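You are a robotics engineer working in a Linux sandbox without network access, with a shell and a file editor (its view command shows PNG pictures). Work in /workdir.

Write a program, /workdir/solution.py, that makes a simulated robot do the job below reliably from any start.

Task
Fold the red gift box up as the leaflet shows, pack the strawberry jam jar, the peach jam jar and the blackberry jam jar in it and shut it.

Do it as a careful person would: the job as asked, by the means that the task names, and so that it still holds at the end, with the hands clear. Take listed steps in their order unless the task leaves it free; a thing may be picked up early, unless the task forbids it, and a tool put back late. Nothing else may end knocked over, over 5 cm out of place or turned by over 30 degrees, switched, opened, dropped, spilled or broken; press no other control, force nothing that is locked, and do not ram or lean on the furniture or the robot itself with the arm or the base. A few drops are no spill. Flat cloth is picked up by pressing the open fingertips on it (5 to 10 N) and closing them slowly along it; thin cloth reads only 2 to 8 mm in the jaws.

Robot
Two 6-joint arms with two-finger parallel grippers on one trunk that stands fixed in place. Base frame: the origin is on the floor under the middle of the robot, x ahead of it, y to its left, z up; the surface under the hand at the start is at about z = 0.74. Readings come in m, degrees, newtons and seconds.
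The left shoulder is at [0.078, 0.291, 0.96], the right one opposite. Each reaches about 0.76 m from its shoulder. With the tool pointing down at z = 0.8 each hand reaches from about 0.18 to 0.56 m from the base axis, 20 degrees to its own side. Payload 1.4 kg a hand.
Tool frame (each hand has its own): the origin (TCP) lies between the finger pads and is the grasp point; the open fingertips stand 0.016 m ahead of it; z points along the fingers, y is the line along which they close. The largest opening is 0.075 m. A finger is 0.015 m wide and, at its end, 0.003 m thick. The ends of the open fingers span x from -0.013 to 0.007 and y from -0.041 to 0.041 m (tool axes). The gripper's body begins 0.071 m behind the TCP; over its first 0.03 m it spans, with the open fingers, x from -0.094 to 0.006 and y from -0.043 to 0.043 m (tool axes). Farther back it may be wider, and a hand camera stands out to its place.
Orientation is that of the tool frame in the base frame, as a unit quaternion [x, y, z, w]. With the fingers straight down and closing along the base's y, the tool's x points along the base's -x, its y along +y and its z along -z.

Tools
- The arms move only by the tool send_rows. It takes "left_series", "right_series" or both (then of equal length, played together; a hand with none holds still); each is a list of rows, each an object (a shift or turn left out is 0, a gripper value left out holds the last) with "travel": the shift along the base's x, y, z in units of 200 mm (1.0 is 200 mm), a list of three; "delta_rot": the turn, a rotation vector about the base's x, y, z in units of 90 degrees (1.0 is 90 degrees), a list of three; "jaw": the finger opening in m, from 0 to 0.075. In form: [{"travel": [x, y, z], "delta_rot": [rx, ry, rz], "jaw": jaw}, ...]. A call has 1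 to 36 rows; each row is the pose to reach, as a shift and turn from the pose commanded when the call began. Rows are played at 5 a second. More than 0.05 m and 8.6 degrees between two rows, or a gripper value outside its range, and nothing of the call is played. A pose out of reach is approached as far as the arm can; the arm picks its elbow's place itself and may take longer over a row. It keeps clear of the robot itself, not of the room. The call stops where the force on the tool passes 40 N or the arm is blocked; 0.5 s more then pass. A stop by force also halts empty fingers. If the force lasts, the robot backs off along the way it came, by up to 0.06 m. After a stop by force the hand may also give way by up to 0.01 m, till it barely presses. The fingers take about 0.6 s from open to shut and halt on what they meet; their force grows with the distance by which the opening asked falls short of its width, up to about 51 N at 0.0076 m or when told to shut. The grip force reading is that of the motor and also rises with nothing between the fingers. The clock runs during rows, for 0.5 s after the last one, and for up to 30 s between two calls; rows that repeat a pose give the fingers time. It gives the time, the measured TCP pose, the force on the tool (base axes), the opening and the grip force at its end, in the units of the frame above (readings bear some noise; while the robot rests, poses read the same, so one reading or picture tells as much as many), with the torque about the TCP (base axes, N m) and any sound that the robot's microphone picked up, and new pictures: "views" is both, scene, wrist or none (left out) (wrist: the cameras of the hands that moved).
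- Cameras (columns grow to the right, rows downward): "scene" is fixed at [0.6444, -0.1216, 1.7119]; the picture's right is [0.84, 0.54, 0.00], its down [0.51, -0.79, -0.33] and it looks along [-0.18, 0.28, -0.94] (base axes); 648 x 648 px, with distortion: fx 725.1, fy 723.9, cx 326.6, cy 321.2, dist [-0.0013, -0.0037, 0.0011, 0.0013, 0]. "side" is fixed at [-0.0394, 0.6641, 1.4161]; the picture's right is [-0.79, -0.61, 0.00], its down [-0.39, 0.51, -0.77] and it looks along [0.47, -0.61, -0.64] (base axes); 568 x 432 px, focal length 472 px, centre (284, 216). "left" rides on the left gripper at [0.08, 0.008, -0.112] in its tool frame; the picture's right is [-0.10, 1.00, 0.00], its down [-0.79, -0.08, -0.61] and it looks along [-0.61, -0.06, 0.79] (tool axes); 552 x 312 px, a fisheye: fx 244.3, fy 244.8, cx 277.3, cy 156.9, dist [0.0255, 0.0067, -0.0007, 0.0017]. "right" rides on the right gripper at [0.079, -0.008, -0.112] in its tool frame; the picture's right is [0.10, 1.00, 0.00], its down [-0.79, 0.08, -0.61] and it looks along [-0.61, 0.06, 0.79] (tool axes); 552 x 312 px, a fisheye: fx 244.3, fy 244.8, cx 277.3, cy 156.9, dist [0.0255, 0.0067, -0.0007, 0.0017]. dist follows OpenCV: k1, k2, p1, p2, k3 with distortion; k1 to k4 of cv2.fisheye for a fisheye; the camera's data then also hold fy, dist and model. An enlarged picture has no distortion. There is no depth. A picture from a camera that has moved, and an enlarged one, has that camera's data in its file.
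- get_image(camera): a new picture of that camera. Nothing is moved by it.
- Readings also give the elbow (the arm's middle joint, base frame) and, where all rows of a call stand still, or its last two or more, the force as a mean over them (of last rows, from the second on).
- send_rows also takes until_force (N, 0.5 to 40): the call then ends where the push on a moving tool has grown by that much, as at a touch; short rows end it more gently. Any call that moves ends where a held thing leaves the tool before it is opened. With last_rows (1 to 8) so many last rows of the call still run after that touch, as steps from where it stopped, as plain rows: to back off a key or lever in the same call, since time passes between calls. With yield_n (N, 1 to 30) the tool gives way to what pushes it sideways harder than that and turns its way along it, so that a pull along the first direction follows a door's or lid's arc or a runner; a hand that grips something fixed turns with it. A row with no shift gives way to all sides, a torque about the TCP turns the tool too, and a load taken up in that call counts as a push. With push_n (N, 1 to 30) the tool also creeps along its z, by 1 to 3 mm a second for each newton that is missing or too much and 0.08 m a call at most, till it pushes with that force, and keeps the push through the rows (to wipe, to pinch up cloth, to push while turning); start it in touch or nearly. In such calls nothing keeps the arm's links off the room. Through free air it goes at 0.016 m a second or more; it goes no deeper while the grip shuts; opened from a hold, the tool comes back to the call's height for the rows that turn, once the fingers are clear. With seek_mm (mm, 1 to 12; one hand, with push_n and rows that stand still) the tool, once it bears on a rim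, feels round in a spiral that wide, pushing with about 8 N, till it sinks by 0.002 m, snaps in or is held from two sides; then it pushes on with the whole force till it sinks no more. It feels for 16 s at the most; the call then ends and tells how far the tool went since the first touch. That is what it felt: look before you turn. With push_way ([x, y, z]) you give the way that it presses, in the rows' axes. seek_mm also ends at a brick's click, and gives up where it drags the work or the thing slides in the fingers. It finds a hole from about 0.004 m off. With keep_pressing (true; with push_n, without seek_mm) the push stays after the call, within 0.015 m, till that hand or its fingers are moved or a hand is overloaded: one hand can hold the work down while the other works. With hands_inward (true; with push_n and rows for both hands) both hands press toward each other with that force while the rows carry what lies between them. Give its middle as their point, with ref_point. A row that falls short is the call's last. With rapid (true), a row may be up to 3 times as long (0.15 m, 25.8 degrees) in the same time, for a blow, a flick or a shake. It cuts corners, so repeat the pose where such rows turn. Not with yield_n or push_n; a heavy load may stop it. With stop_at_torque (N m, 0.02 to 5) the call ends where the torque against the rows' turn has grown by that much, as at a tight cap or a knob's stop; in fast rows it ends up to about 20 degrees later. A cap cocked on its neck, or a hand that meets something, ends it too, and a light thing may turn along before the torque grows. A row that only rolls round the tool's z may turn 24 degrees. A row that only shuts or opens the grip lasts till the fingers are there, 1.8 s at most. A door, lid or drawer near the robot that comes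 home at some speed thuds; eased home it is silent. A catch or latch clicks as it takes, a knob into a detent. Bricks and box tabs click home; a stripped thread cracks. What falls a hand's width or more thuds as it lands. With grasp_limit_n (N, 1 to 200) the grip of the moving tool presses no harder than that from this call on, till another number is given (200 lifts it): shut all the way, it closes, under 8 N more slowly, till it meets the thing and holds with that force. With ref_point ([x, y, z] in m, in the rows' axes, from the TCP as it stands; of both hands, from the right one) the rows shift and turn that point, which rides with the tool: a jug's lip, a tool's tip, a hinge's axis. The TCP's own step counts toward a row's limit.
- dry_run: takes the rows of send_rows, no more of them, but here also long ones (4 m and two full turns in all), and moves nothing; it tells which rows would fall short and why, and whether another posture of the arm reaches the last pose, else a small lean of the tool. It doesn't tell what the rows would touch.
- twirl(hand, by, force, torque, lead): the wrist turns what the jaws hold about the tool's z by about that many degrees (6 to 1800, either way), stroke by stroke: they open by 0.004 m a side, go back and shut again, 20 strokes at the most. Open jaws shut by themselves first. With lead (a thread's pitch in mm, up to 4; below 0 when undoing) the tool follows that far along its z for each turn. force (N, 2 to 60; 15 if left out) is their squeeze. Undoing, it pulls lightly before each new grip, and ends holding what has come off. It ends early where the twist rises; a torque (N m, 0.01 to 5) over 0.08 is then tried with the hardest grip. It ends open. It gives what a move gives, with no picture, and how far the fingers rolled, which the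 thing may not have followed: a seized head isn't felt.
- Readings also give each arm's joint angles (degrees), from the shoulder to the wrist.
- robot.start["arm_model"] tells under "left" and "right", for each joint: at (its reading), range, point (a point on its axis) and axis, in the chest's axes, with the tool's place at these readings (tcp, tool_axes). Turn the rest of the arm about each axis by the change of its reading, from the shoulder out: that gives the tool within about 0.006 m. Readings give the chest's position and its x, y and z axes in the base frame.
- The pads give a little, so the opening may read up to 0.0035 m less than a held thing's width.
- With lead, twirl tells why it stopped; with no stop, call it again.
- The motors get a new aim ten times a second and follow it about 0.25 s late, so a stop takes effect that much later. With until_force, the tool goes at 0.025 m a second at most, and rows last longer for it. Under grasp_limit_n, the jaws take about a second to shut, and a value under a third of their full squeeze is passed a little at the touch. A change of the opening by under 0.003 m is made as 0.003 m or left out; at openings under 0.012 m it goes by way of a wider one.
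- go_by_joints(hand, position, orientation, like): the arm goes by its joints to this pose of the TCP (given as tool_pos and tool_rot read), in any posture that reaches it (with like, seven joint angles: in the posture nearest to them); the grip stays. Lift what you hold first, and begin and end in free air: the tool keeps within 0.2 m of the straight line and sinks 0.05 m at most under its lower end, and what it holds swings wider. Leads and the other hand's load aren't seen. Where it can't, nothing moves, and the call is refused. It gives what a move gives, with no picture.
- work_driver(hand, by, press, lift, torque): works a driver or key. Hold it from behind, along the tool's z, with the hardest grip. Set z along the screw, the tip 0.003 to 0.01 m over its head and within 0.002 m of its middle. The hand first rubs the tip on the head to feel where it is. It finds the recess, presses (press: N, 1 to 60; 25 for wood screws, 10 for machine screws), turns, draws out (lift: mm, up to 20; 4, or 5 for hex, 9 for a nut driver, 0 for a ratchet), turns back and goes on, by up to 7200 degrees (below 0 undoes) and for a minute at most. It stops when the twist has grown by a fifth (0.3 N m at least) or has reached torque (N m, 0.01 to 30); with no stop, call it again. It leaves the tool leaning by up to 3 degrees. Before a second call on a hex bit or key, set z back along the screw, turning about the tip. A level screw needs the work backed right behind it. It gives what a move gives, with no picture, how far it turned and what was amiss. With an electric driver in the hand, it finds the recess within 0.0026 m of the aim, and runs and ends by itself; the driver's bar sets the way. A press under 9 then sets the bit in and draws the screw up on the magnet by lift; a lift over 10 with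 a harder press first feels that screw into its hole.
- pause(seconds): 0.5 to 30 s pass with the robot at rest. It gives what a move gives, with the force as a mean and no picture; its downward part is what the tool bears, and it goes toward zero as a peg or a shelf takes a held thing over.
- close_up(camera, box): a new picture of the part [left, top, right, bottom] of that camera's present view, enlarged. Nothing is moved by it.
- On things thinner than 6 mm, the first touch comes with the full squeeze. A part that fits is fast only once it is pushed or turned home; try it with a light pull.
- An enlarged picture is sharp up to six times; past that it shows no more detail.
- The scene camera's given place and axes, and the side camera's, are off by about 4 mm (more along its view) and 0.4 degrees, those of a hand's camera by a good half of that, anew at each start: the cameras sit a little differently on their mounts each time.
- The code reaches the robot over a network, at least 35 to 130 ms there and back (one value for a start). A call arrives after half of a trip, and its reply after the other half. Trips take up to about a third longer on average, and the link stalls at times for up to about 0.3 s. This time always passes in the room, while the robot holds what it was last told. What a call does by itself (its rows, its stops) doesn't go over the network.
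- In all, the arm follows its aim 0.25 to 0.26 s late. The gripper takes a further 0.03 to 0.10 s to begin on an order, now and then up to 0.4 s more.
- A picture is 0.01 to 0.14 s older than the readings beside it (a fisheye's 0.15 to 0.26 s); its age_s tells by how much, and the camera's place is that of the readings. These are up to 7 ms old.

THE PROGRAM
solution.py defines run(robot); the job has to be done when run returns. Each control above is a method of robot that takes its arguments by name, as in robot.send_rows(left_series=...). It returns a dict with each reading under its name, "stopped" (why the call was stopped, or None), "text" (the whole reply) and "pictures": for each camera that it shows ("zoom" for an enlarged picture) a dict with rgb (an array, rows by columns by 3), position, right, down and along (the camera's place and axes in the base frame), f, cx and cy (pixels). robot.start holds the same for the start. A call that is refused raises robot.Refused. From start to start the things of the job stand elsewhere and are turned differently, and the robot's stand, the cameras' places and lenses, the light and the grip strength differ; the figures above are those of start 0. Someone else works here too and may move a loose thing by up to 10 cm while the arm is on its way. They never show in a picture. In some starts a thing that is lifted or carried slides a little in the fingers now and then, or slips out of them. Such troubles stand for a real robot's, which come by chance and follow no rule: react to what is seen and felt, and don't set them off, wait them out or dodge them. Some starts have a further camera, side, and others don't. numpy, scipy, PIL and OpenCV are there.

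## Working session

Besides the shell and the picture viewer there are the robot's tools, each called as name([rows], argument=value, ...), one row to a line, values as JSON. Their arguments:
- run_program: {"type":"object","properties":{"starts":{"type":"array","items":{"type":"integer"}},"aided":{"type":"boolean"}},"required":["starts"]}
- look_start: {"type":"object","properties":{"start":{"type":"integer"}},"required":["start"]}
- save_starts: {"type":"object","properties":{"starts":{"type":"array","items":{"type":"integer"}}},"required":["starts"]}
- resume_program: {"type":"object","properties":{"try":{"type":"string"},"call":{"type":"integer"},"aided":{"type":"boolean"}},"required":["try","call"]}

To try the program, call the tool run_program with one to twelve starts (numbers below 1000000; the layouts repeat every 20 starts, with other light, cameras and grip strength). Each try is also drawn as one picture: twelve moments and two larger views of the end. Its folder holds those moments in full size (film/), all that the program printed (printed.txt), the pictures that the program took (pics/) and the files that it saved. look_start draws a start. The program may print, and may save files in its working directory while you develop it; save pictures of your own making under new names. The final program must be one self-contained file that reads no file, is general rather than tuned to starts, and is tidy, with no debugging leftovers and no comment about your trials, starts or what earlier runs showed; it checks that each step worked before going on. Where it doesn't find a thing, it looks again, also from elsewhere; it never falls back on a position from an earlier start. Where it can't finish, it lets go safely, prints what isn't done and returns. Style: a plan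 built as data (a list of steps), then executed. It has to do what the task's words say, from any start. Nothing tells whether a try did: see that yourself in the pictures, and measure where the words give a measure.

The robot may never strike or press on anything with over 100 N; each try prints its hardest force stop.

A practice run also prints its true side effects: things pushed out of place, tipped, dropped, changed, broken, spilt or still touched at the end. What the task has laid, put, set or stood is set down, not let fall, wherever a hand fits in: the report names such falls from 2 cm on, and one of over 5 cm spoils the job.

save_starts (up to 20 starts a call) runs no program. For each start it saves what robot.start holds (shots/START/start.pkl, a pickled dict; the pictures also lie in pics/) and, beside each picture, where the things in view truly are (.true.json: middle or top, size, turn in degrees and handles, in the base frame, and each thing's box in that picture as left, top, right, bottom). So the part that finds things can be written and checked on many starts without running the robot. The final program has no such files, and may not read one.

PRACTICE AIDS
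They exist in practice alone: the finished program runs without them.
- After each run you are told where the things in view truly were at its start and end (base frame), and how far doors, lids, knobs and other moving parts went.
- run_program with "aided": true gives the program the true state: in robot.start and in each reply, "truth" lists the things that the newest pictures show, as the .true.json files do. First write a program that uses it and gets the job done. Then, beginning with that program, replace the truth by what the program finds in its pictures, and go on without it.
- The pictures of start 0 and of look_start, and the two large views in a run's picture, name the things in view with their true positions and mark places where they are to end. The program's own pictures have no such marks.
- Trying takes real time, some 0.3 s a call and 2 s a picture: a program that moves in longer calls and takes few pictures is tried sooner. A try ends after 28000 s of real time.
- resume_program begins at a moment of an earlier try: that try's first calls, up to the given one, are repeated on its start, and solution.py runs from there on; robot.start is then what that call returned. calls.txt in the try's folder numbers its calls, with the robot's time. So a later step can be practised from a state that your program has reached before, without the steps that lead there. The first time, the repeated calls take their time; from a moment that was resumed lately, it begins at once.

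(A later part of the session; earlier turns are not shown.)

```bash
cd /workdir; cat src/f_room.py src/g_job.py
```

```text
# ---------------------------------------------------------------- the room

class Room:
    """The table's front edge, the loose jars, and how far each spot is from something low or tall."""
    CELL = 5
    XS, YS = np.arange(100, 860, CELL), np.arange(-700, 800, CELL)
    LOW, TALL = TABLE + 14, TABLE + 230

    def __init__(self):
        self.edge, self.jars = 0.0, {}
        self.taken = self.low = np.zeros((len(self.XS), len(self.YS)), bool)
        self.measure()

    def survey(self, view, known):
        """Map what is neither bare table nor among the known pixels; the tray is what lies under the jars."""
        def mapped(image):
            return view.from_above(image, self.XS, self.YS, TABLE) > 0.5
        buff = is_buff(view.rgb)
        warm, yellow, green = (c / np.median(c[buff]) for c in (hues(view.rgb)[0] + 1, hues(view.rgb)[1], view.rgb[..., 1]))
        bare = mapped(buff & (warm < 1.085) & (yellow > 0.62) & (green > 0.5))
        seen = mapped(np.ones(buff.shape)) & ~mapped(known)
        ahead = abs(self.YS) < 450
        share = (bare & seen)[:, ahead].sum(1) / (seen[:, ahead].sum(1) + 5)
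        self.edge = self.XS[np.argmax(share > 0.5)]
        over_table = (self.XS[:, None] > self.edge + 10) & ((bare & seen).sum(0) > 2)
        taken = (seen & ~bare & over_table).astype('u1')
        taken = cv2.morphologyEx(taken, cv2.MORPH_CLOSE, np.ones((5, 5)))
        self.taken = cv2.morphologyEx(taken, cv2.MORPH_OPEN, np.ones((4, 4))) > 0
        cells = np.stack(np.meshgrid(self.XS, self.YS, indexing='ij'), -1)
        self.low = np.any([norm(cells - jar[:2], axis=2) < 115 for jar in self.jars.values()], axis=0)
        self.measure()

    def measure(self):
        self.spaces = [np.minimum(cv2.distanceTransform((~(self.taken & kind)).astype('u1'), cv2.DIST_L2, 5), 99)
                       * self.CELL for kind in (self.low, ~self.low)]

    def clearance(self, points):
        """Each point's distance from the things on the table."""
        i, j = (np.clip(np.round((points[..., k] - axis[0]) / self.CELL), 0, len(axis) - 1).astype(int)
                for k, axis in enumerate((self.XS, self.YS)))
        things = [(space[i, j], top) for space, top in zip(self.spaces, (self.LOW, self.TALL))]
        things += [(norm(points[..., :2] - top[:2], axis=-1) - JAR_WIDTH / 2, top[2]) for top in self.jars.values()]
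        return np.min([np.hypot(np.maximum(beside, 0), np.maximum(points[..., 2] - top, 0))
                       for beside, top in things], axis=0)


class Space:
    """What one arm has to keep clear of."""

    def __init__(self, job, hand):
        self.job, self.arm, other = job, job.arms[hand], job.arms[OTHER[hand]]
        box = np.zeros((1, 3)) if job.B is None else surface(job.angles, job.B)
        self.obstacles = list(zip(map(cKDTree, (*other.body(other.q, other.gap), box)), (18, 18 + LINK_RADIUS, CARD / 2)))

    def from_other_arm(self, q, gap):
        return min(tree.query(points)[0].min() - radius - thickness
                   for points, radius in zip(self.arm.body(q, gap), (0, LINK_RADIUS))
                   for tree, thickness in self.obstacles[:2])

    def clearance(self, q, gap):
        hand, links = self.arm.body(q, gap)
        found = [hand[:, 2].min() - TABLE, self.job.from_trunk(self.arm.side, q, gap) + 8]
        for points, radius in ((hand, 0), (links, LINK_RADIUS)):
            found.append(self.job.room.clearance(points).min() - radius)
            for tree, thickness in self.obstacles:
                near = tree.query(points, distance_upper_bound=radius + thickness + 30)[0].min()
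                found.append(near - radius - thickness)
        return min(found)

    def route(self, start, goal, gap):
        """Postures that lead from start to goal, with straight joint moves between them."""
        chain, stops = self.arm.chain, [start, goal]
        for q in (start, goal):
            T = chain.tool(q)
            level = (T[:3, 3] - chain.points[0]) * [1, 1, 0]
            upright = pose(lean(X, 0, -level), T[:3, 3])
            home, inward = np.array([330, chain.points[0, 1] * 1.25, 1000]) - T[:3, 3], 0.3 * Z - unit(level)
            for back, move, straighten in ((45, 0 * Z, 0), (0, 50 * Z, 0), (50, 60 * Z, 0), (110, 20 * Z, 0),
                                           (0, 130 * Z, 0.3), (40, 170 * Z, 0.6), (0, home, 0), (0, home, 1),
                                           (0, 80 * inward, 0), (0, 150 * inward, 0.5)):
                stops.append(chain.posture(shift(move) @ blend(T, upright, straighten) @ shift(0, 0, -back)))
        for t, up in product((0.3, 0.7), (0, 70)):
            stops.append(chain.posture(shift(0, 0, up) @ blend(chain.tool(start), chain.tool(goal), t)))
        stops = np.array(stops[:2] + [q for q in stops[2:] if chain.margin(q) > 3])
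        at_ends = np.array([self.clearance(q, gap) for q in (start, goal)]) - 2
        weight = np.array([8, 8, 6, 4, 4, 1.5])     # about how many mm the hand goes for a degree of each joint

        def is_free(a, b, slack):
            way = np.linspace(a, b, int(norm((b - a) * weight) / 18) + 2)
            needed = np.minimum(14, (at_ends + 0.12 * cdist(way * weight, stops[:2] * weight)).min(1)) - slack
            return all(self.clearance(way[k], gap) > needed[k] for k in np.argsort(np.arange(len(way)) % 4))
        for slack in (0, 4, 9, 13):
            costs, free = cdist(stops, stops, 'chebyshev') + 10, set()
            while (before := dijkstra(costs, indices=0, return_predecessors=True)[1])[1] >= 0:
                path = [1]
                while path[0]:
                    path.insert(0, before[path[0]])
                for leg in zip(path, path[1:]):
                    if leg not in free and not is_free(*stops[list(leg)], slack):
                        costs[leg] = np.inf
                        break
                    free.add(leg)
                else:
                    return stops[path[1:]]
        raise Trouble(f'no free way for the {self.arm.side} arm')


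# ---------------------------------------------------------------- the job

# A hold is left by its way_out, or else by backing off; leaves gives the folds after that.
Hold = namedtuple('Hold', 'what way_out leaves', defaults=(None, {}))
Station = namedtuple('Station', 'place angles uses')    # where the box is wanted, its shape, the hands' poses there


def expect(fact, otherwise):
    if not fact:
        raise Trouble(otherwise)


def parking(hand):
    s = 1 if hand == 'left' else -1
    return Aim(pose(lean(X, 0, (-0.6, -0.8 * s)), (230, 540 * s, 980)))


def lookout(hand):
    s = 1 if hand == 'left' else -1
    return Aim(pose(lean(X, 0, (-0.8, 0.6 * s)), (330, 300 * s, 1010)))


class Job:
    """What the robot knows, and the moves that the steps share.  Aims are given in the box frame."""

    def __init__(self, robot):
        self.robot, self.rig, self.room = robot, Rig(robot), Room()
        self.arms = self.rig.arms
        self.scene, self.scene_fix = robot.start['pictures']['scene'], np.eye(4)
        self.gains = {camera: colour_gains(robot.start['pictures'][camera]) for camera in ('scene', *HANDS)}
        self.B, self.angles = None, dict(FLAT)
        self.seen = {}              # the folds as they last showed in a picture
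        self.locked = set()         # the folds that cannot move any more
        self.home = None            # the place of the station last gone to, and where the box was put for it
        self.holds = {}             # how each hand is holding the box
        self.jar = None             # the jar in the right hand, and the aim at which it was taken
        self.packed = {}            # the middles of the lids of the jars in the box, in the box frame
        self.working = None         # the hand that last went to work
        self.done = set()           # the steps that have run to their end
        self.so_far_so_good = None  # tells whether what the present step builds on still holds

    # ---- looking

    def arms_in(self, view, hands=HANDS):
        """The pixels that the arms may cover."""
        mask = np.zeros(view.evidence.shape, 'u1')
        for arm in map(self.arms.get, hands):
            for points, radius in zip(arm.body(arm.q, arm.gap), (25, 65)):
                for pixel, sight in zip(view.project(points), points - view.T[:3, 3]):
                    if sight @ view.T[:3, 2] > 0:
                        centre = tuple(int(c) for c in np.clip(pixel, -999, 1999))
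                        cv2.circle(mask, centre, int(radius * view.picture['f'] / norm(sight)), 1, -1)
        return mask > 0

    def view(self, camera, box=None):
        """A new picture, or an enlarged part of one; what may be an arm is not taken for the table."""
        if box:
            picture = self.robot.close_up(camera=camera, box=box)['pictures']['zoom']
        else:
            picture = self.robot.get_image(camera=camera)['pictures'][camera]
        arm = self.arms.get(camera)
        picture = {**picture, 'rgb': np.clip(picture['rgb'] * self.gains[camera], 0, 255).round().astype('u1')}
        view = View(picture, arm.camera(arm.q, arm.row.way, arm.row.push) if arm else self.scene_fix @ camera_pose(picture))
        view.evidence[self.arms_in(view, set(HANDS) - {camera}) & (view.evidence < 0)] = 0
        return view

    def close_up(self, points):
        """An enlarged scene picture of these points."""
        whole = View(self.scene, self.scene_fix @ camera_pose(self.scene))
        pixels = whole.project(points)
        half = min(np.ptp(pixels, axis=0).max() / 2 + 14, whole.size.min() / 2 - 1)
        middle = np.clip((pixels.min(0) + pixels.max(0)) / 2, half, whole.size - 1 - half)
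        return self.view('scene', [int(edge) for edge in (*(middle - half), *(middle + half))])

    def views_all_round(self):
        """Pictures of the table: from above, then from each free hand, and from above with that hand out of the way."""
        yield self.view('scene')
        for hand in HANDS:
            if hand not in self.holds:
                self.travel(hand, lookout(hand))
                yield self.view(hand)
                self.travel(hand, parking(hand))
                yield self.view('scene')

    def fit_at(self, place, *more_views):
        views = [self.close_up(surface(self.angles, on_table(*place))), *more_views]
        if self.working and not self.arms[self.working].row.push.any():
            views.append(self.view(self.working))
        doubts = {name: 2 if name in self.locked else 10 for name in self.angles}
        former = {name: self.seen.get(name, 0) for name, angle in self.angles.items()
                  if abs(angle - self.seen.get(name, 0)) > 12 and name not in self.locked}
        fit = Fit(views, place, self.angles, doubts, former)
        if apart(fit.B, on_table(*place))[0] > 12:
            fit = Fit(views, place_of(fit.B), self.angles, doubts, former)
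        return fit

    def look(self):
        """See where the box is and how far its panels are folded; search for it if it is not where it was."""
        last = None if self.B is None else place_of(self.B)
        fit, views = last is not None and self.fit_at(last), self.views_all_round()
        while not fit or fit.share < 0.58:
            view = next(views, None)
            expect(view, 'the box is not in sight')
            fit = self.fit_at(search_box(view, self.angles, last), *[view] * view.is_on_hand)
        self.B, self.angles = fit.B, fit.angles
        self.seen.update({name: angle for name, angle in fit.angles.items() if fit.doubts[name] < 7})

    def note_jar(self, name, top):
        """Remember where a jar's lid is: a jar in the box goes where the box goes."""
        inside = apply(inv(self.B), top)
        if self.locked and (abs(inside[:2]) < [82, 45]).all():
            self.packed[name] = inside
        else:
            self.room.jars[name] = top

    def forget_jar(self, name):
        """Gives where the jar was thought to be, or None."""
        return apply(self.B, self.packed.pop(name)) if name in self.packed else self.room.jars.pop(name, None)

    def look_for_jar(self, name):
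        """Search the table for a jar."""
        self.forget_jar(name)
        for view in self.views_all_round():
            top = find_lid(view, name, np.array([420, 0, TABLE + 4 + JAR_HEIGHT]), 550)
            if top is not None:
                closer = find_lid(self.close_up(top + [[70, 70, 0], [-70, -70, 0], [70, -70, 0], [-70, 70, 0]]), name, top, 45)
                if closer is not None or view.is_on_hand:
                    return self.note_jar(name, top if closer is None else closer)
        raise Trouble(f'the {name} jam jar is not in sight')

    # ---- moving

    def tool(self, hand):
        return inv(self.B) @ self.arms[hand].now

    def move(self, hand, aims, **options):
        return self.rig.move(hand, [placed(self.B, aim) for aim in aims], **options)

    def travel(self, hand, aim):
        """Go through free air to an aim in the base frame."""
        arm = self.arms[hand]
        q = arm.posture(aim.T)
        expect(q is not None, f'out of the {hand} arm\'s reach')
        if OTHER[hand] not in self.holds and Space(self, hand).from_other_arm(q, arm.gap) < 15:
            self.park(OTHER[hand])
        route = Space(self, hand).route(arm.row.q, arm.solve(aim.T, q), arm.gap)
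        limit = {} if aim.jaw is None else {'grasp_limit_n': 200 if aim.jaw else 10}
        self.rig.swing({hand: route}, aim.jaw, **limit)

    def approach(self, hand, aim):
        """Go to an aim near the box and look; follow the box if it is no longer where it was."""
        self.let_go(hand)
        self.working = hand
        for _ in range(4):
            self.travel(hand, placed(self.B, aim))
            self.look()
            expect(self.so_far_so_good(), 'the box is not as it was left')
            if apart(self.arms[hand].aim, self.B @ aim.T)[0] < 12:
                return
        raise Trouble('the box does not stay put')

    def park(self, hand):
        self.let_go(hand)
        if apart(self.arms[hand].aim, parking(hand).T)[0] > 60:
            self.travel(hand, parking(hand))
        if self.working == hand:
            self.working = None

    def pinch(self, hand, force, low=1.2, high=4.2):
        """Shut the fingers, and check that they hold something of about this thickness."""
        gap = self.rig.grip(hand, 0, force, rows=5)
        if gap > low and abs(self.arms[hand].squeeze - min(force, 51)) > 12:
            self.rig.grip(hand, gap + 6)
            gap = self.rig.grip(hand, 0, force, rows=5)
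        expect(low < gap < high, f'the {hand} fingers shut to {gap:.1f} mm')

    def holding(self, hand):
        return self.holds[hand].what if hand in self.holds else None

    def release(self, hand):
        """Stop pressing, then open the fingers a little."""
        arm = self.arms[hand]
        if arm.row.push.any():
            with suppress(Trouble):
                self.rig.move(hand, [Aim(arm.now)], rest=0)
        if arm.gap > 1:
            wanted = min(arm.gap + 25, OPEN)
            expect(self.rig.grip(hand, wanted) > wanted - 5, f'the {hand} fingers do not open')

    def let_go(self, hand):
        """End a hold and draw back."""
        hold = self.holds.pop(hand, None)
        if not hold:
            return
        self.angles.update(hold.leaves)
        if hold.way_out:
            self.move(hand, hold.way_out, speed=10, rest=0, grasp_limit_n=200)
        else:
            self.release(hand)
            self.rig.move(hand, [backed(Aim(self.arms[hand].aim), 55)], speed=14, rest=0)

    def recover(self):
        """Let go of the box, with the working hand first, and see what state it is in."""
        for hand in sorted(HANDS, key=lambda hand: hand != self.working):
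            arm = self.arms[hand]
            with suppress(Trouble):
                if self.jar and hand == 'right':
                    self.rig.move(hand, [Aim(shift(0, 0, max(0, TABLE + 105 - arm.now[2, 3])) @ arm.now)])
                elif hand in self.holds or Space(self, hand).clearance(arm.q, arm.gap) < 10:
                    self.holds.setdefault(hand, Hold('nothing'))
                    self.let_go(hand)
        with suppress(Trouble):
            self.look()

    # ---- where the box is put

    def ease(self, hand, aims):
        """The least room (mm, or degrees of a joint) that an arm has at these aims, box and other arm aside."""
        arm, least = self.arms[hand], np.inf
        for aim in aims:
            q, gap = arm.posture(aim.T), aim.jaw or 0
            if q is None:
                return -99
            points, wrist = apply(aim.T, hand_points(round(gap))[::2]), arm.chain.links(q)[1][3:]
            least = min(least, arm.chain.margin(q), self.from_trunk(hand, q, gap) + 5,
                        self.room.clearance(points).min() - 3, self.room.clearance(wrist).min() - LINK_RADIUS + 5)
        return least

    def from_trunk(self, hand, q, gap):
        """How far a hand stays out of the space that the robot keeps free round its stand and shoulders."""
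        points = apply(self.arms[hand].chain.tool(q), hand_points(round(gap)))
        shoulders = [arm.chain.points[0, :2] for arm in self.arms.values()]
        stand = np.hypot(np.maximum(points[:, 0] - 155, 0), np.maximum(points[:, 2] - 895, 0)) - 18
        columns = np.hypot(cdist(points[:, :2], shoulders).min(1), np.maximum(points[:, 2] - 1050, 0)) - 100
        return min(stand.min(), columns.min())

    def room_for_box(self, B, angles):
        """How far the box at B is from other things, and from tipping off the table."""
        return min(self.room.clearance(surface(angles, B)[::5]).min(), B[0, 3] - self.room.edge - 35)

    def room_for_work(self, station, B, enough=-np.inf):
        """The least room that box and arms have for a station's work at B; gives up once it is less than enough."""
        least = min(8, self.room_for_box(B, station.angles) * 2 - 16)
        for hand, aim in station.uses:
            if least > enough:
                least = min(least, self.ease(hand, [placed(B, aim)]))
        return least

    def choose_place(self, station):
        """The place nearest to a station's own at which there is room for its work."""
        offsets = np.array(list(product(range(-60, 61, 10), range(-60, 76, 15), (-10, -5, 0, 5, 10))))
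        costs = norm(offsets * [0.06, 0.04, 0.25], axis=1)
        best, best_worth = None, -np.inf
        for k in np.argsort(costs):
            place = station.place + offsets[k]
            worth = self.room_for_work(station, on_table(*place), best_worth + costs[k]) - costs[k]
            if worth > best_worth:
                best, best_worth = place, worth
            if 8 - costs[k] < best_worth:
                break
        return best

    def carry(self, hand, goal):
        """Slide the box to a place, by the hold that a hand has on it."""
        arm, start = self.arms[hand], place_of(self.B)
        aim = Aim(self.tool(hand) if arm.row.push.any() else inv(self.B) @ arm.aim)

        def way(lead, turn_lead):
            t = np.linspace(0, 1, 13)[:, None]
            return [on_table(*place) for place in start + (goal - start) * (1 - (1 - t) ** [1, lead, turn_lead])]

        def room(places):
            return min(15, *(min(self.room_for_box(B, self.angles), self.ease(hand, [placed(B, aim)]) + 6)
                             for B in places[1:-1]))
        places = max((way(*leads) for leads in ((1, 1), (2, 1), (4, 0.8), (1, 2), (0.7, 3))), key=room)
        try:
            self.rig.move(hand, [placed(shift(0, 0, 2.5) @ B, aim) for B in places] + [placed(places[-1], aim)], speed=15)
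        finally:
            self.B = on_table(*place_of(arm.now @ inv(aim.T)))
```

```bash
cd /workdir; cat src/h_survey.py src/i_walls.py
```

```text
# ---------------------------------------------------------------- getting ready

def survey(job):
    """Clear the view, find the blank and the jars, and map the table."""
    job.rig.swing({hand: [arm.chain.posture(parking(hand).T)] for hand, arm in job.arms.items()}, OPEN)
    job.B, job.scene_fix = None, np.eye(4)
    job.look()
    zoom = job.close_up(surface(FLAT, job.B))
    T, agreeing = locate_camera(zoom, job.B, (12, 6, 3, 3), [4, 4, 8, 0.4, 0.4, 0.4])
    expect(agreeing > 80, 'the blank does not have the shape in the leaflet')
    job.scene_fix = T @ inv(zoom.T)
    for name in LID_HUES:
        job.look_for_jar(name)
    view = job.view('scene')
    blank = (view.draw(frames(FLAT, job.B)) != 0).astype('u1')
    job.room.survey(view, cv2.dilate(blank, np.ones((7, 7))) | job.arms_in(view))


def viewpoints(job, hand, count):
    """Postures, as unlike each other as may be, from which a hand's camera sees most of the blank."""
    arm, space, lens = job.arms[hand], Space(job, hand), View(job.robot.start['pictures'][hand])
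    card = surface(FLAT, job.B)[::20]
    middle = (card.mean(0) + [380, 230 if hand == 'left' else 50, TABLE]) / 2
    found = []
    for u in np.random.default_rng(0).uniform(-1, 1, (300, 6)):
        aim = at(middle + u[:3] * [90, 90, 22] + 98 * Z, lean(heading(180 * u[3]), 55 * abs(u[4]),
                                                            heading(180 + 100 * u[5])), jaw=OPEN)
        pixels = lens.project(card, aim.T @ arm.mount) / lens.size
        in_sight = (abs(pixels - [0.5, 0.33]) < [0.43, 0.31]).all(1).mean() > 0.5
        if in_sight and job.ease(hand, [aim]) > 12 and space.clearance(arm.posture(aim.T), OPEN) > 28:
            found.append(arm.posture(aim.T))
    expect(len(found) >= count, f'the {hand} camera cannot be brought over the blank')
    scaled = np.array(found) * [2, 2, 2, 1, 1, 0.6]
    chosen = [norm(scaled - scaled.mean(0), axis=1).argmin()]
    while len(chosen) < count:
        chosen.append(cdist(scaled, scaled[chosen]).min(1).argmax())
    tour = [arm.q]
    while chosen:
        chosen.sort(key=lambda k: abs(found[k] - tour[-1]).max())
        tour.append(found[chosen.pop(0)])
    return tour[1:]


def calibrate(job, hand):
    """Learn where an arm truly is, from how its camera sees the blank."""
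    arm, sightings, B = job.arms[hand], [], job.B
    for q in viewpoints(job, hand, 8):
        job.rig.swing({hand: Space(job, hand).route(arm.row.q, q, OPEN)}, rest=3)
        view = job.view(hand)
        for reaches in ((30, 20, 12, 6, 3, 3), (3, 2)):
            view.T, agreeing = locate_camera(view, B, reaches, [10, 10, 10, 3.5, 3.5, 3.5])
        if agreeing > 50:
            sightings.append((arm.q, arm.row.way, view.T))
    job.park(hand)
    job.look()
    expect(apart(B, job.B)[0] < 2 and apart(B, job.B)[1] < 1, 'the blank was moved meanwhile')
    expect(len(sightings) >= 5, f'the {hand} camera hardly saw the blank')

    def misses(errors):
        cameras = [(arm.camera(q, way, errors=errors), T) for q, way, T in sightings]
        return np.hstack([np.r_[C[:3, 3] - T[:3, 3], 2 * turn_of(C[:3, :3] @ T[:3, :3].T)] for C, T in cameras])
    rough = solve_robustly(misses, ERROR_MEAN, 20.0, ERROR_SPREAD * 20, ERROR_MEAN, rounds=2)[0]
    errors, miss, _ = solve_robustly(misses, rough, 0.7, ERROR_SPREAD, ERROR_MEAN)
    expect(np.median(abs(miss)) < 0.9, f'the pictures of the {hand} camera disagree')
    arm.errors = errors


# ---------------------------------------------------------------- turning the blank

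def turned(v, angle):
    c, s = cos(angle), sin(angle)
    return np.stack([v[..., 0] * c - v[..., 1] * s, v[..., 0] * s + v[..., 1] * c], -1)


def slide(spot, way, step=15, count=12):
    """The places (x, y, yaw) that the blank goes through while it is pushed square on at a spot of its edge."""
    middle, gyration = np.array([0, 45]), 135
    lever = spot - middle
    spin = (lever[0] * way[1] - lever[1] * way[0]) / gyration ** 2
    scale = step / norm(way + spin * turned(lever, 90))
    yaws = np.degrees(spin * scale * np.arange(count + 1))
    steps = turned((way - spin * turned(middle, 90)) * scale, (yaws[1:] + yaws[:-1]) / 2)
    return np.c_[np.vstack([(0, 0), steps.cumsum(0)]), yaws]


PUSH_SPOTS, PUSH_WAYS = np.array([((e * x, y), (e * u, v)) for e in END for x, y, u, v in (
    (185, -42.1, 0, 1), (185, 42.1, 0, -1), (211, 22, -1, 0), (211, -22, -1, 0), (129.4, -66, -1, 0),
    (129.4, 66, -1, 0), (74.6, 207, -1, 0), (100, 180.1, -0.33, -0.94), (30, 245.2, 0, -1), (10, 245.2, 0, -1),
    (28, -104.2, 0, 1), (55, -104.2, 0, 1), (82, -104.2, 0, 1))]).swapaxes(0, 1)
SLIDES = np.array([slide(*push) for push in zip(PUSH_SPOTS, PUSH_WAYS)])
HULL = polyline([*(corners := cv2.convexHull(surface(FLAT)[:, :2].astype('f4'))[:, 0]), corners[0]], 40)


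def at_edge(push, step, side, off, height):
    """The shut fingertips off a spot of the edge, after so many steps of the push."""
    way, (x, y, yaw) = np.r_[PUSH_WAYS[push], 0], SLIDES[push, step]
    aim = at(np.r_[PUSH_SPOTS[push], height] - off * way, lean(way, 0, side * np.cross(way, Z)), jaw=0)
    return placed(pose(rot(Z, yaw), (x, y, 0)), aim)


def plan_push(job, goal):
    """The first of a few pushes that bring the blank nearest to the goal: (spot, steps, camera side), or None."""
    def cost(places):
        return norm((places - goal) * [1, 0.7, 2.6], axis=-1)

    def on_map(places, points):
        flat = places[..., None, :2] + turned(points, places[..., None, 2])
        return np.concatenate([flat, np.full((*flat.shape[:-1], 1), TABLE)], -1)

    def room(places):
        return np.minimum(job.room.clearance(on_map(places, HULL)).min(-1) - 12, places[..., 0] - job.room.edge - 50)
    shoulder, now = job.arms['left'].chain.points[0, :2], place_of(job.B)
    ease = np.array([[[job.ease('left', [placed(job.B, at_edge(push, step, side, 12, height))])
                       for step, height in ((0, 50), (0, 1), (4, 1), (8, 1), (12, 1))] for side in (-1, 1)]
                     for push in range(len(SLIDES))])
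    ease = np.minimum.accumulate(ease, axis=2)[..., 1 + (np.arange(13) + 3) // 4]
    floor = min(0, room(now)) - 2
    states, firsts, best = now[None], [None], (cost(now), None)
    for level in range(4):
        start = states[:, None, None]
        places = np.concatenate([start[..., :2] + turned(SLIDES[..., :2], start[..., 2]),
                                 start[..., 2:] + SLIDES[..., 2:]], -1)
        finger = on_map(places, (PUSH_SPOTS - 15 * PUSH_WAYS)[:, None, None])[..., 0, :]
        fine = (room(places) > floor) & ((finger[..., 0] > job.room.edge + 5) | (finger[..., 0] <= finger[..., :1, 0]))
        if level:
            fine &= (finger[..., 0] > 235) & (norm(finger[..., :2] - shoulder, axis=-1) < 455)
            fine &= job.room.clearance(finger) > 45
        else:
            fine &= ease.max(1) > 4
        costs = np.where(np.logical_and.accumulate(fine, -1) & (np.arange(13) > 0), cost(places), np.inf)
        kept = {}
        for index in zip(*np.unravel_index(np.argsort(costs, None)[:2000], costs.shape)):
            if costs[index] < np.inf and len(kept) < 40:
                kept.setdefault(tuple((places[index] / [25, 25, 8]).round()), index)
        if not kept:
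            break
        states = np.array([places[index] for index in kept.values()])
        firsts = [firsts[k] or (push, steps, 2 * ease[push, :, steps].argmax() - 1) for k, push, steps in kept.values()]
        best = min(best, (cost(states[0]) + 8 * (level + 1), firsts[0]), key=lambda option: option[0])
    return best[1]


def push_blank(job, goal):
    """Push the flat blank by its edges until it lies about at a place."""
    hand, height = 'left', 0.0
    job.working = hand
    for _ in range(14):
        plan = plan_push(job, goal)
        if plan is None:
            break
        push, steps, side = plan
        before = job.B
        job.travel(hand, placed(job.B, at_edge(push, 0, side, 12, 40)))
        job.look()
        if apart(before, job.B)[0] > 12:
            continue
        job.move(hand, [at_edge(push, 0, side, 12, 9)])
        job.rig.settle(hand, 4)
        job.move(hand, [at_edge(push, 0, side, 12, height - 0.5)], speed=3, rest=1)
        job.move(hand, [at_edge(push, step, side, 3, height) for step in range(steps + 1)], speed=8, rest=3)
        job.move(hand, [at_edge(push, steps, side, 8, 3), at_edge(push, steps, side, 8, 35)], rest=0)
        x, y, yaw = SLIDES[push, steps]
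        before, job.B = job.B, job.B @ pose(rot(Z, yaw), (x, y, 0))
        job.look()
        if apart(before, job.B)[0] < 0.3 * np.hypot(x, y):
            height = max(height - 0.7, -2)


# ---------------------------------------------------------------- the long walls

CREASES = {'front': (-25, 68), 'tuck': (8, 62), 'innerL': (-5, 72), 'innerR': (-5, 72)}    # where along, opening


def on_crease(panel, roll, height, gap, press=0, inset=4.6, jaw=None):
    """One fingertip just inside a flat flap's crease, the other beyond its free edge, rolled about the first."""
    crease, out, _ = face(panel, FLAT)
    sweep, camera = (27, -Y) if 'inner' in panel else (0, -X)
    level = lean(-camera, sweep, camera)
    spot = crease * [1, 1, 0] - inset * out - CREASES[panel][0] * camera + height * Z
    return at(spot, rot(np.cross(out, Z), roll) @ level, fingertip(level, -out, gap, 6 * (sweep > 0)),
              -press * Z, gap if jaw is None else jaw)


def lift_flap(job, panel):
    """Bend a flat flap up far enough that a finger will fit under it.

    One finger presses beside the crease, the other squeezes the free edge, and the hand rolls.
    """
    hand, gap = 'left', CREASES[panel][1]
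    arm, (crease, out, _) = job.arms[hand], face(panel, FLAT)
    job.approach(hand, on_crease(panel, -3.2, 60, gap))
    job.move(hand, [on_crease(panel, -3.2, 10, gap)])
    job.rig.settle(hand)
    down = on_crease(panel, -3.2, 4, gap)
    middle = at(np.zeros(3), down.T[:3, :3], TIP + 6 * X * ('inner' in panel), -15 * Z)
    job.move(hand, [down, down._replace(push=middle.push)], speed=2)
    job.angles.setdefault(panel, 0)
    job.rig.grip(hand, 0, 7, rows=5)
    held = job.rig.grip(hand, 0, 10, rows=3)
    inset = (crease - apply(job.tool(hand), fingertip(down.T[:3, :3], -out, held))) @ out
    for roll in (0, 5, 11, 18, 28, 40, 55):
        job.move(hand, [on_crease(panel, roll, 4 + 2 * sin(roll), held, 15, inset, 0)], spin=3, rest=0,
                 grasp_limit_n=min(10 + roll / 7, 13))
        if arm.gap < 35:
            break
    job.move(hand, [on_crease(panel, roll, 8, held, 0, inset, 0)], speed=3, rest=0, grasp_limit_n=10)
    job.rig.grip(hand, OPEN)
    job.move(hand, [on_crease(panel, 0.8 * roll, 40, OPEN, 0, -8), on_crease(panel, 0.4 * roll, 85, OPEN, 0, -8)],
             rest=0)
    job.angles[panel] = job.seen[panel] = 22 if roll > 45 else 6
    job.look()


def is_lifted(job, panel):
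    return slope_of(panel, job.angles) > 12


class Pinch(namedtuple('Pinch', 'panel x reach upright')):
    """A grip on a flap, at x along the box and reach from the crease; upright is the tool's axes when it stands."""

    def aim(self, angles, down=0, slope=None, off=0, jaw=0):
        crease, along, normal = face(self.panel, angles)
        slope = slope_of(self.panel, angles) if slope is None else slope
        return at(crease + self.x * X + self.reach * along + off * normal,
                  rot(PANELS[self.panel].axis, slope - 90) @ self.upright, np.zeros(3), -down * Z, jaw)

    def astride(self, angles):
        slope = slope_of(self.panel, angles)
        return self.aim(angles, slope=max(slope, 40), off=1.3 * (slope < 40), jaw=20 if slope < 40 else 30)

    def over(self, angles):
        return raised(backed(self.astride(angles), 48), 20)

    def take(self, job, hand):
        """Get the fingers round the flap and shut them; one that lies low is first lifted to 40 degrees."""
        job.approach(hand, self.over(job.angles))
        astride, low = self.astride(job.angles), 40 - slope_of(self.panel, job.angles)
        job.holds[hand] = Hold(self.panel)
        job.move(hand, [backed(astride, 45), backed(astride, 35)])
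        job.rig.settle(hand)
        job.move(hand, [astride], speed=8, rest=0)
        if low > 0:
            job.angles[self.panel] += low
            job.move(hand, [self.aim(job.angles, off=-2.6, jaw=12), self.aim(job.angles, jaw=12)], speed=5)
        job.pinch(hand, 30)


FRONT_PINCH = Pinch('front', 30, 50.6, lean(X, 25, -X))
TUCK_PINCH = Pinch('tuck', 8, 43.6, lean(X, 42, -X))
CLAMPS = {e: Pinch('front', 60 * e, 46, lean(-e * X, 32, e * X)) for e in END}


def raise_front(job):
    """Fold the front wall so far past upright that it springs back to upright; keep hold of it."""
    def swing(start, end, force):
        job.move(hand, [FRONT_PINCH.aim({'front': angle}, np.interp(angle, [90, 128, 148], [2, 4, force]))
                        for angle in np.linspace(start, end, 12)], spin=4, rest=3)
        expect(job.arms[hand].gap > 1.2, 'the front wall slipped out of the fingers')
    hand = 'left'
    FRONT_PINCH.take(job, hand)
    for farthest, force in ((153, 19), (156, 23), (158, 25)):
        swing(job.angles['front'], farthest, force)
        swing(140, 89, 4)
        job.release(hand)
        job.angles['front'] = 84
        job.look()
        job.move(hand, [FRONT_PINCH.aim(job.angles, jaw=12)], speed=8)
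        job.pinch(hand, 30)
        if job.angles['front'] > 82:
            break
    job.angles['front'] = 78
    job.move(hand, [FRONT_PINCH.aim(job.angles)], spin=4, rest=0)


def on_base(height, press=0):
    return at(np.array([80, 7, height]), lean(Y, 38, -X), force=-press * Z, jaw=0)


def back_shape(angle):
    """How lid and tuck flap give while the back wall is raised by them."""
    return {'back': angle, 'lid': np.interp(angle, [0, 15, 100, 143], [0, 11, 6, 0]),
            'tuck': np.interp(angle, [0, 15, 50, 100, 143], [40, 30, 25, 5, 8])}


def raise_back(job):
    """Fold the back wall over by the tuck flap while the other hand holds the base down; keep hold of the flap."""
    hand = 'left'
    job.approach('right', on_base(75))
    job.holds['right'] = Hold('base', [on_base(8), backed(on_base(8), 110)])
    job.move('right', [on_base(10)])
    job.move('right', [on_base(5.8), on_base(5.8, 11)], speed=3)
    TUCK_PINCH.take(job, hand)
    rising = [TUCK_PINCH.aim(back_shape(angle)) for angle in np.linspace(job.angles.get('back', 0), 102, 28)]
    job.angles.update(back_shape(104))
    job.move(hand, [*rising, TUCK_PINCH.aim(job.angles, 5)], spin=4)
    expect(job.arms[hand].gap > 1.2, 'the tuck flap slipped out of the fingers')
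    job.park('right')
    job.move(hand, [TUCK_PINCH.aim(back_shape(angle), 4) for angle in np.linspace(106, 150, 14)], spin=4)
    job.angles.update(back=78, lid=1, tuck=22)
    job.move(hand, [*(TUCK_PINCH.aim(back_shape(angle)) for angle in np.linspace(143, 105, 6)),
                    TUCK_PINCH.aim(job.angles)], spin=4, rest=0)


def clamp_front(job, e):
    """Have one hand pinch the front wall near an end, stand it upright and hold the box down by it."""
    hand, clamp = HAND_AT[e], CLAMPS[e]
    if job.holding(hand) != 'front':
        stand_by(job, -e)
        clamp.take(job, hand)
    if not job.arms[hand].row.push.any():
        job.move(hand, [clamp.aim(job.angles, 4), clamp.aim({'front': 90}, 8)], speed=4, grasp_limit_n=200)
    job.angles['front'] = 90


def bring(job, station):
    """Get the box to a station: by pushes while it is flat, later by the hold on it or by its front wall."""
    def ease(hand, pinch):
        return job.ease(hand, [placed(B, aim) for B in (job.B, on_table(*goal))
                               for aim in (pinch.over(job.angles), pinch.aim(job.angles))])
    goal, job.home = job.choose_place(station), None
    holders = [hand for hand in job.holds if job.holding(hand) in ('front', 'tuck', 'side')]
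    if job.angles.get('front', 0) < 50:
        push_blank(job, goal)
    else:
        grips = [('left', FRONT_PINCH), ('left', CLAMPS[-1])] + [('right', CLAMPS[1])] * (not job.jar)
        hand, pinch = (holders[-1], None) if holders else max(grips, key=lambda grip: ease(*grip))
        job.park(OTHER[hand])
        if pinch:
            pinch.take(job, hand)
        job.carry(hand, goal)
        job.let_go(hand)
    job.look()
    job.home = station.place, job.B
    expect(norm((place_of(job.B) - goal) * [1, 0.7, 2.6]) < 40, 'the box did not get to where it is wanted')


def is_brought(job, station):
    """Whether the box has been brought to a station, and is still about there or has room enough where it is."""
    if not job.home or (job.home[0] != station.place).any():
        return False
    return all(np.less(apart(job.home[1], job.B), (28, 11))) or job.room_for_work(station, job.B, 0) > 0


def stand_by(job, e):
    """Have a hand wait off its end of the box."""
    job.let_go(HAND_AT[e])
    job.travel(HAND_AT[e], placed(job.B, at(np.array([e * 215, 10, 150]), lean((-e, 0.5), 20, (e * 0.7, -1)))))


# ---------------------------------------------------------------- the ears

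def on_ear(e, wall, angle, wall_angle=None):
    """The shut fingertips on the outside of an ear that is folded by angle; before it if the angle is 0."""
    def way(azimuth):
        return np.array([-e * cos(azimuth), sin(azimuth), 0])
    if wall == 'back':
        f, lead, slope = 1, 38, np.interp(angle, [0, 40, 90, 130, 165], [80, 88, 80, 64, 56])
        azimuth, camera, tilt = (np.interp(angle, [0, 20, 50, 80, 120, 170], values) for values in (
            [15, 28, 40, 45, 48, 48], [275, 283, 295, 295, 270, 245], [57, 57, 55, 55, 55, 53]))
    else:
        f, lead, slope = -1, 22, 88
        azimuth, camera, tilt = np.interp(angle, [90, 160], [5, -22]), *((185, 45) if e > 0 else (355, 30))
    ear = f'{wall} ear{END[e]}'
    T = frames({wall: wall_angle or slope, ear: angle})[ear]
    spot = apply(T, (e * (87.4 + np.interp(angle, [70, 130], [26, 31])), f * 73.6, CARD / 2))
    spot += -T[:3, 2] * np.interp(angle, [110, 170], [5, 2]) if angle else [0, f * lead, 2]
    push = np.interp(angle, [0, 5, 20, 150, 175], [0, 1, 2.3, 2.3, 1])
    return at(spot, lean(way(azimuth), tilt, way(camera)), force=push * T[:3, 2], jaw=0)


def fold_ear(job, e, wall):
    """Sweep an ear round until it lies against its wall, so that it springs back square."""
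    hand, f = HAND_AT[e], 1 if wall == 'back' else -1
    clamp_front(job, -e)
    job.approach(hand, placed(shift(35 * e, 12 * f, 35), on_ear(e, wall, 0, job.angles[wall])))
    job.move(hand, [on_ear(e, wall, 0, job.angles[wall])])
    job.angles[f'{wall} ear{END[e]}'] = 90
    sweep = [on_ear(e, wall, angle) for angle in np.linspace(5, 177 - 5 * f, 12)]
    job.move(hand, sweep, speed=8)
    R = sweep[-1].T[:3, :3]
    job.move(hand, [at(np.array(spot), R) for spot in ((66 * e, 14 * f, 38), (76 * e, 4 * f, 66), (130 * e, 0, 90))],
             rest=0)
    if wall == 'back':
        job.angles['back'] = 60
```

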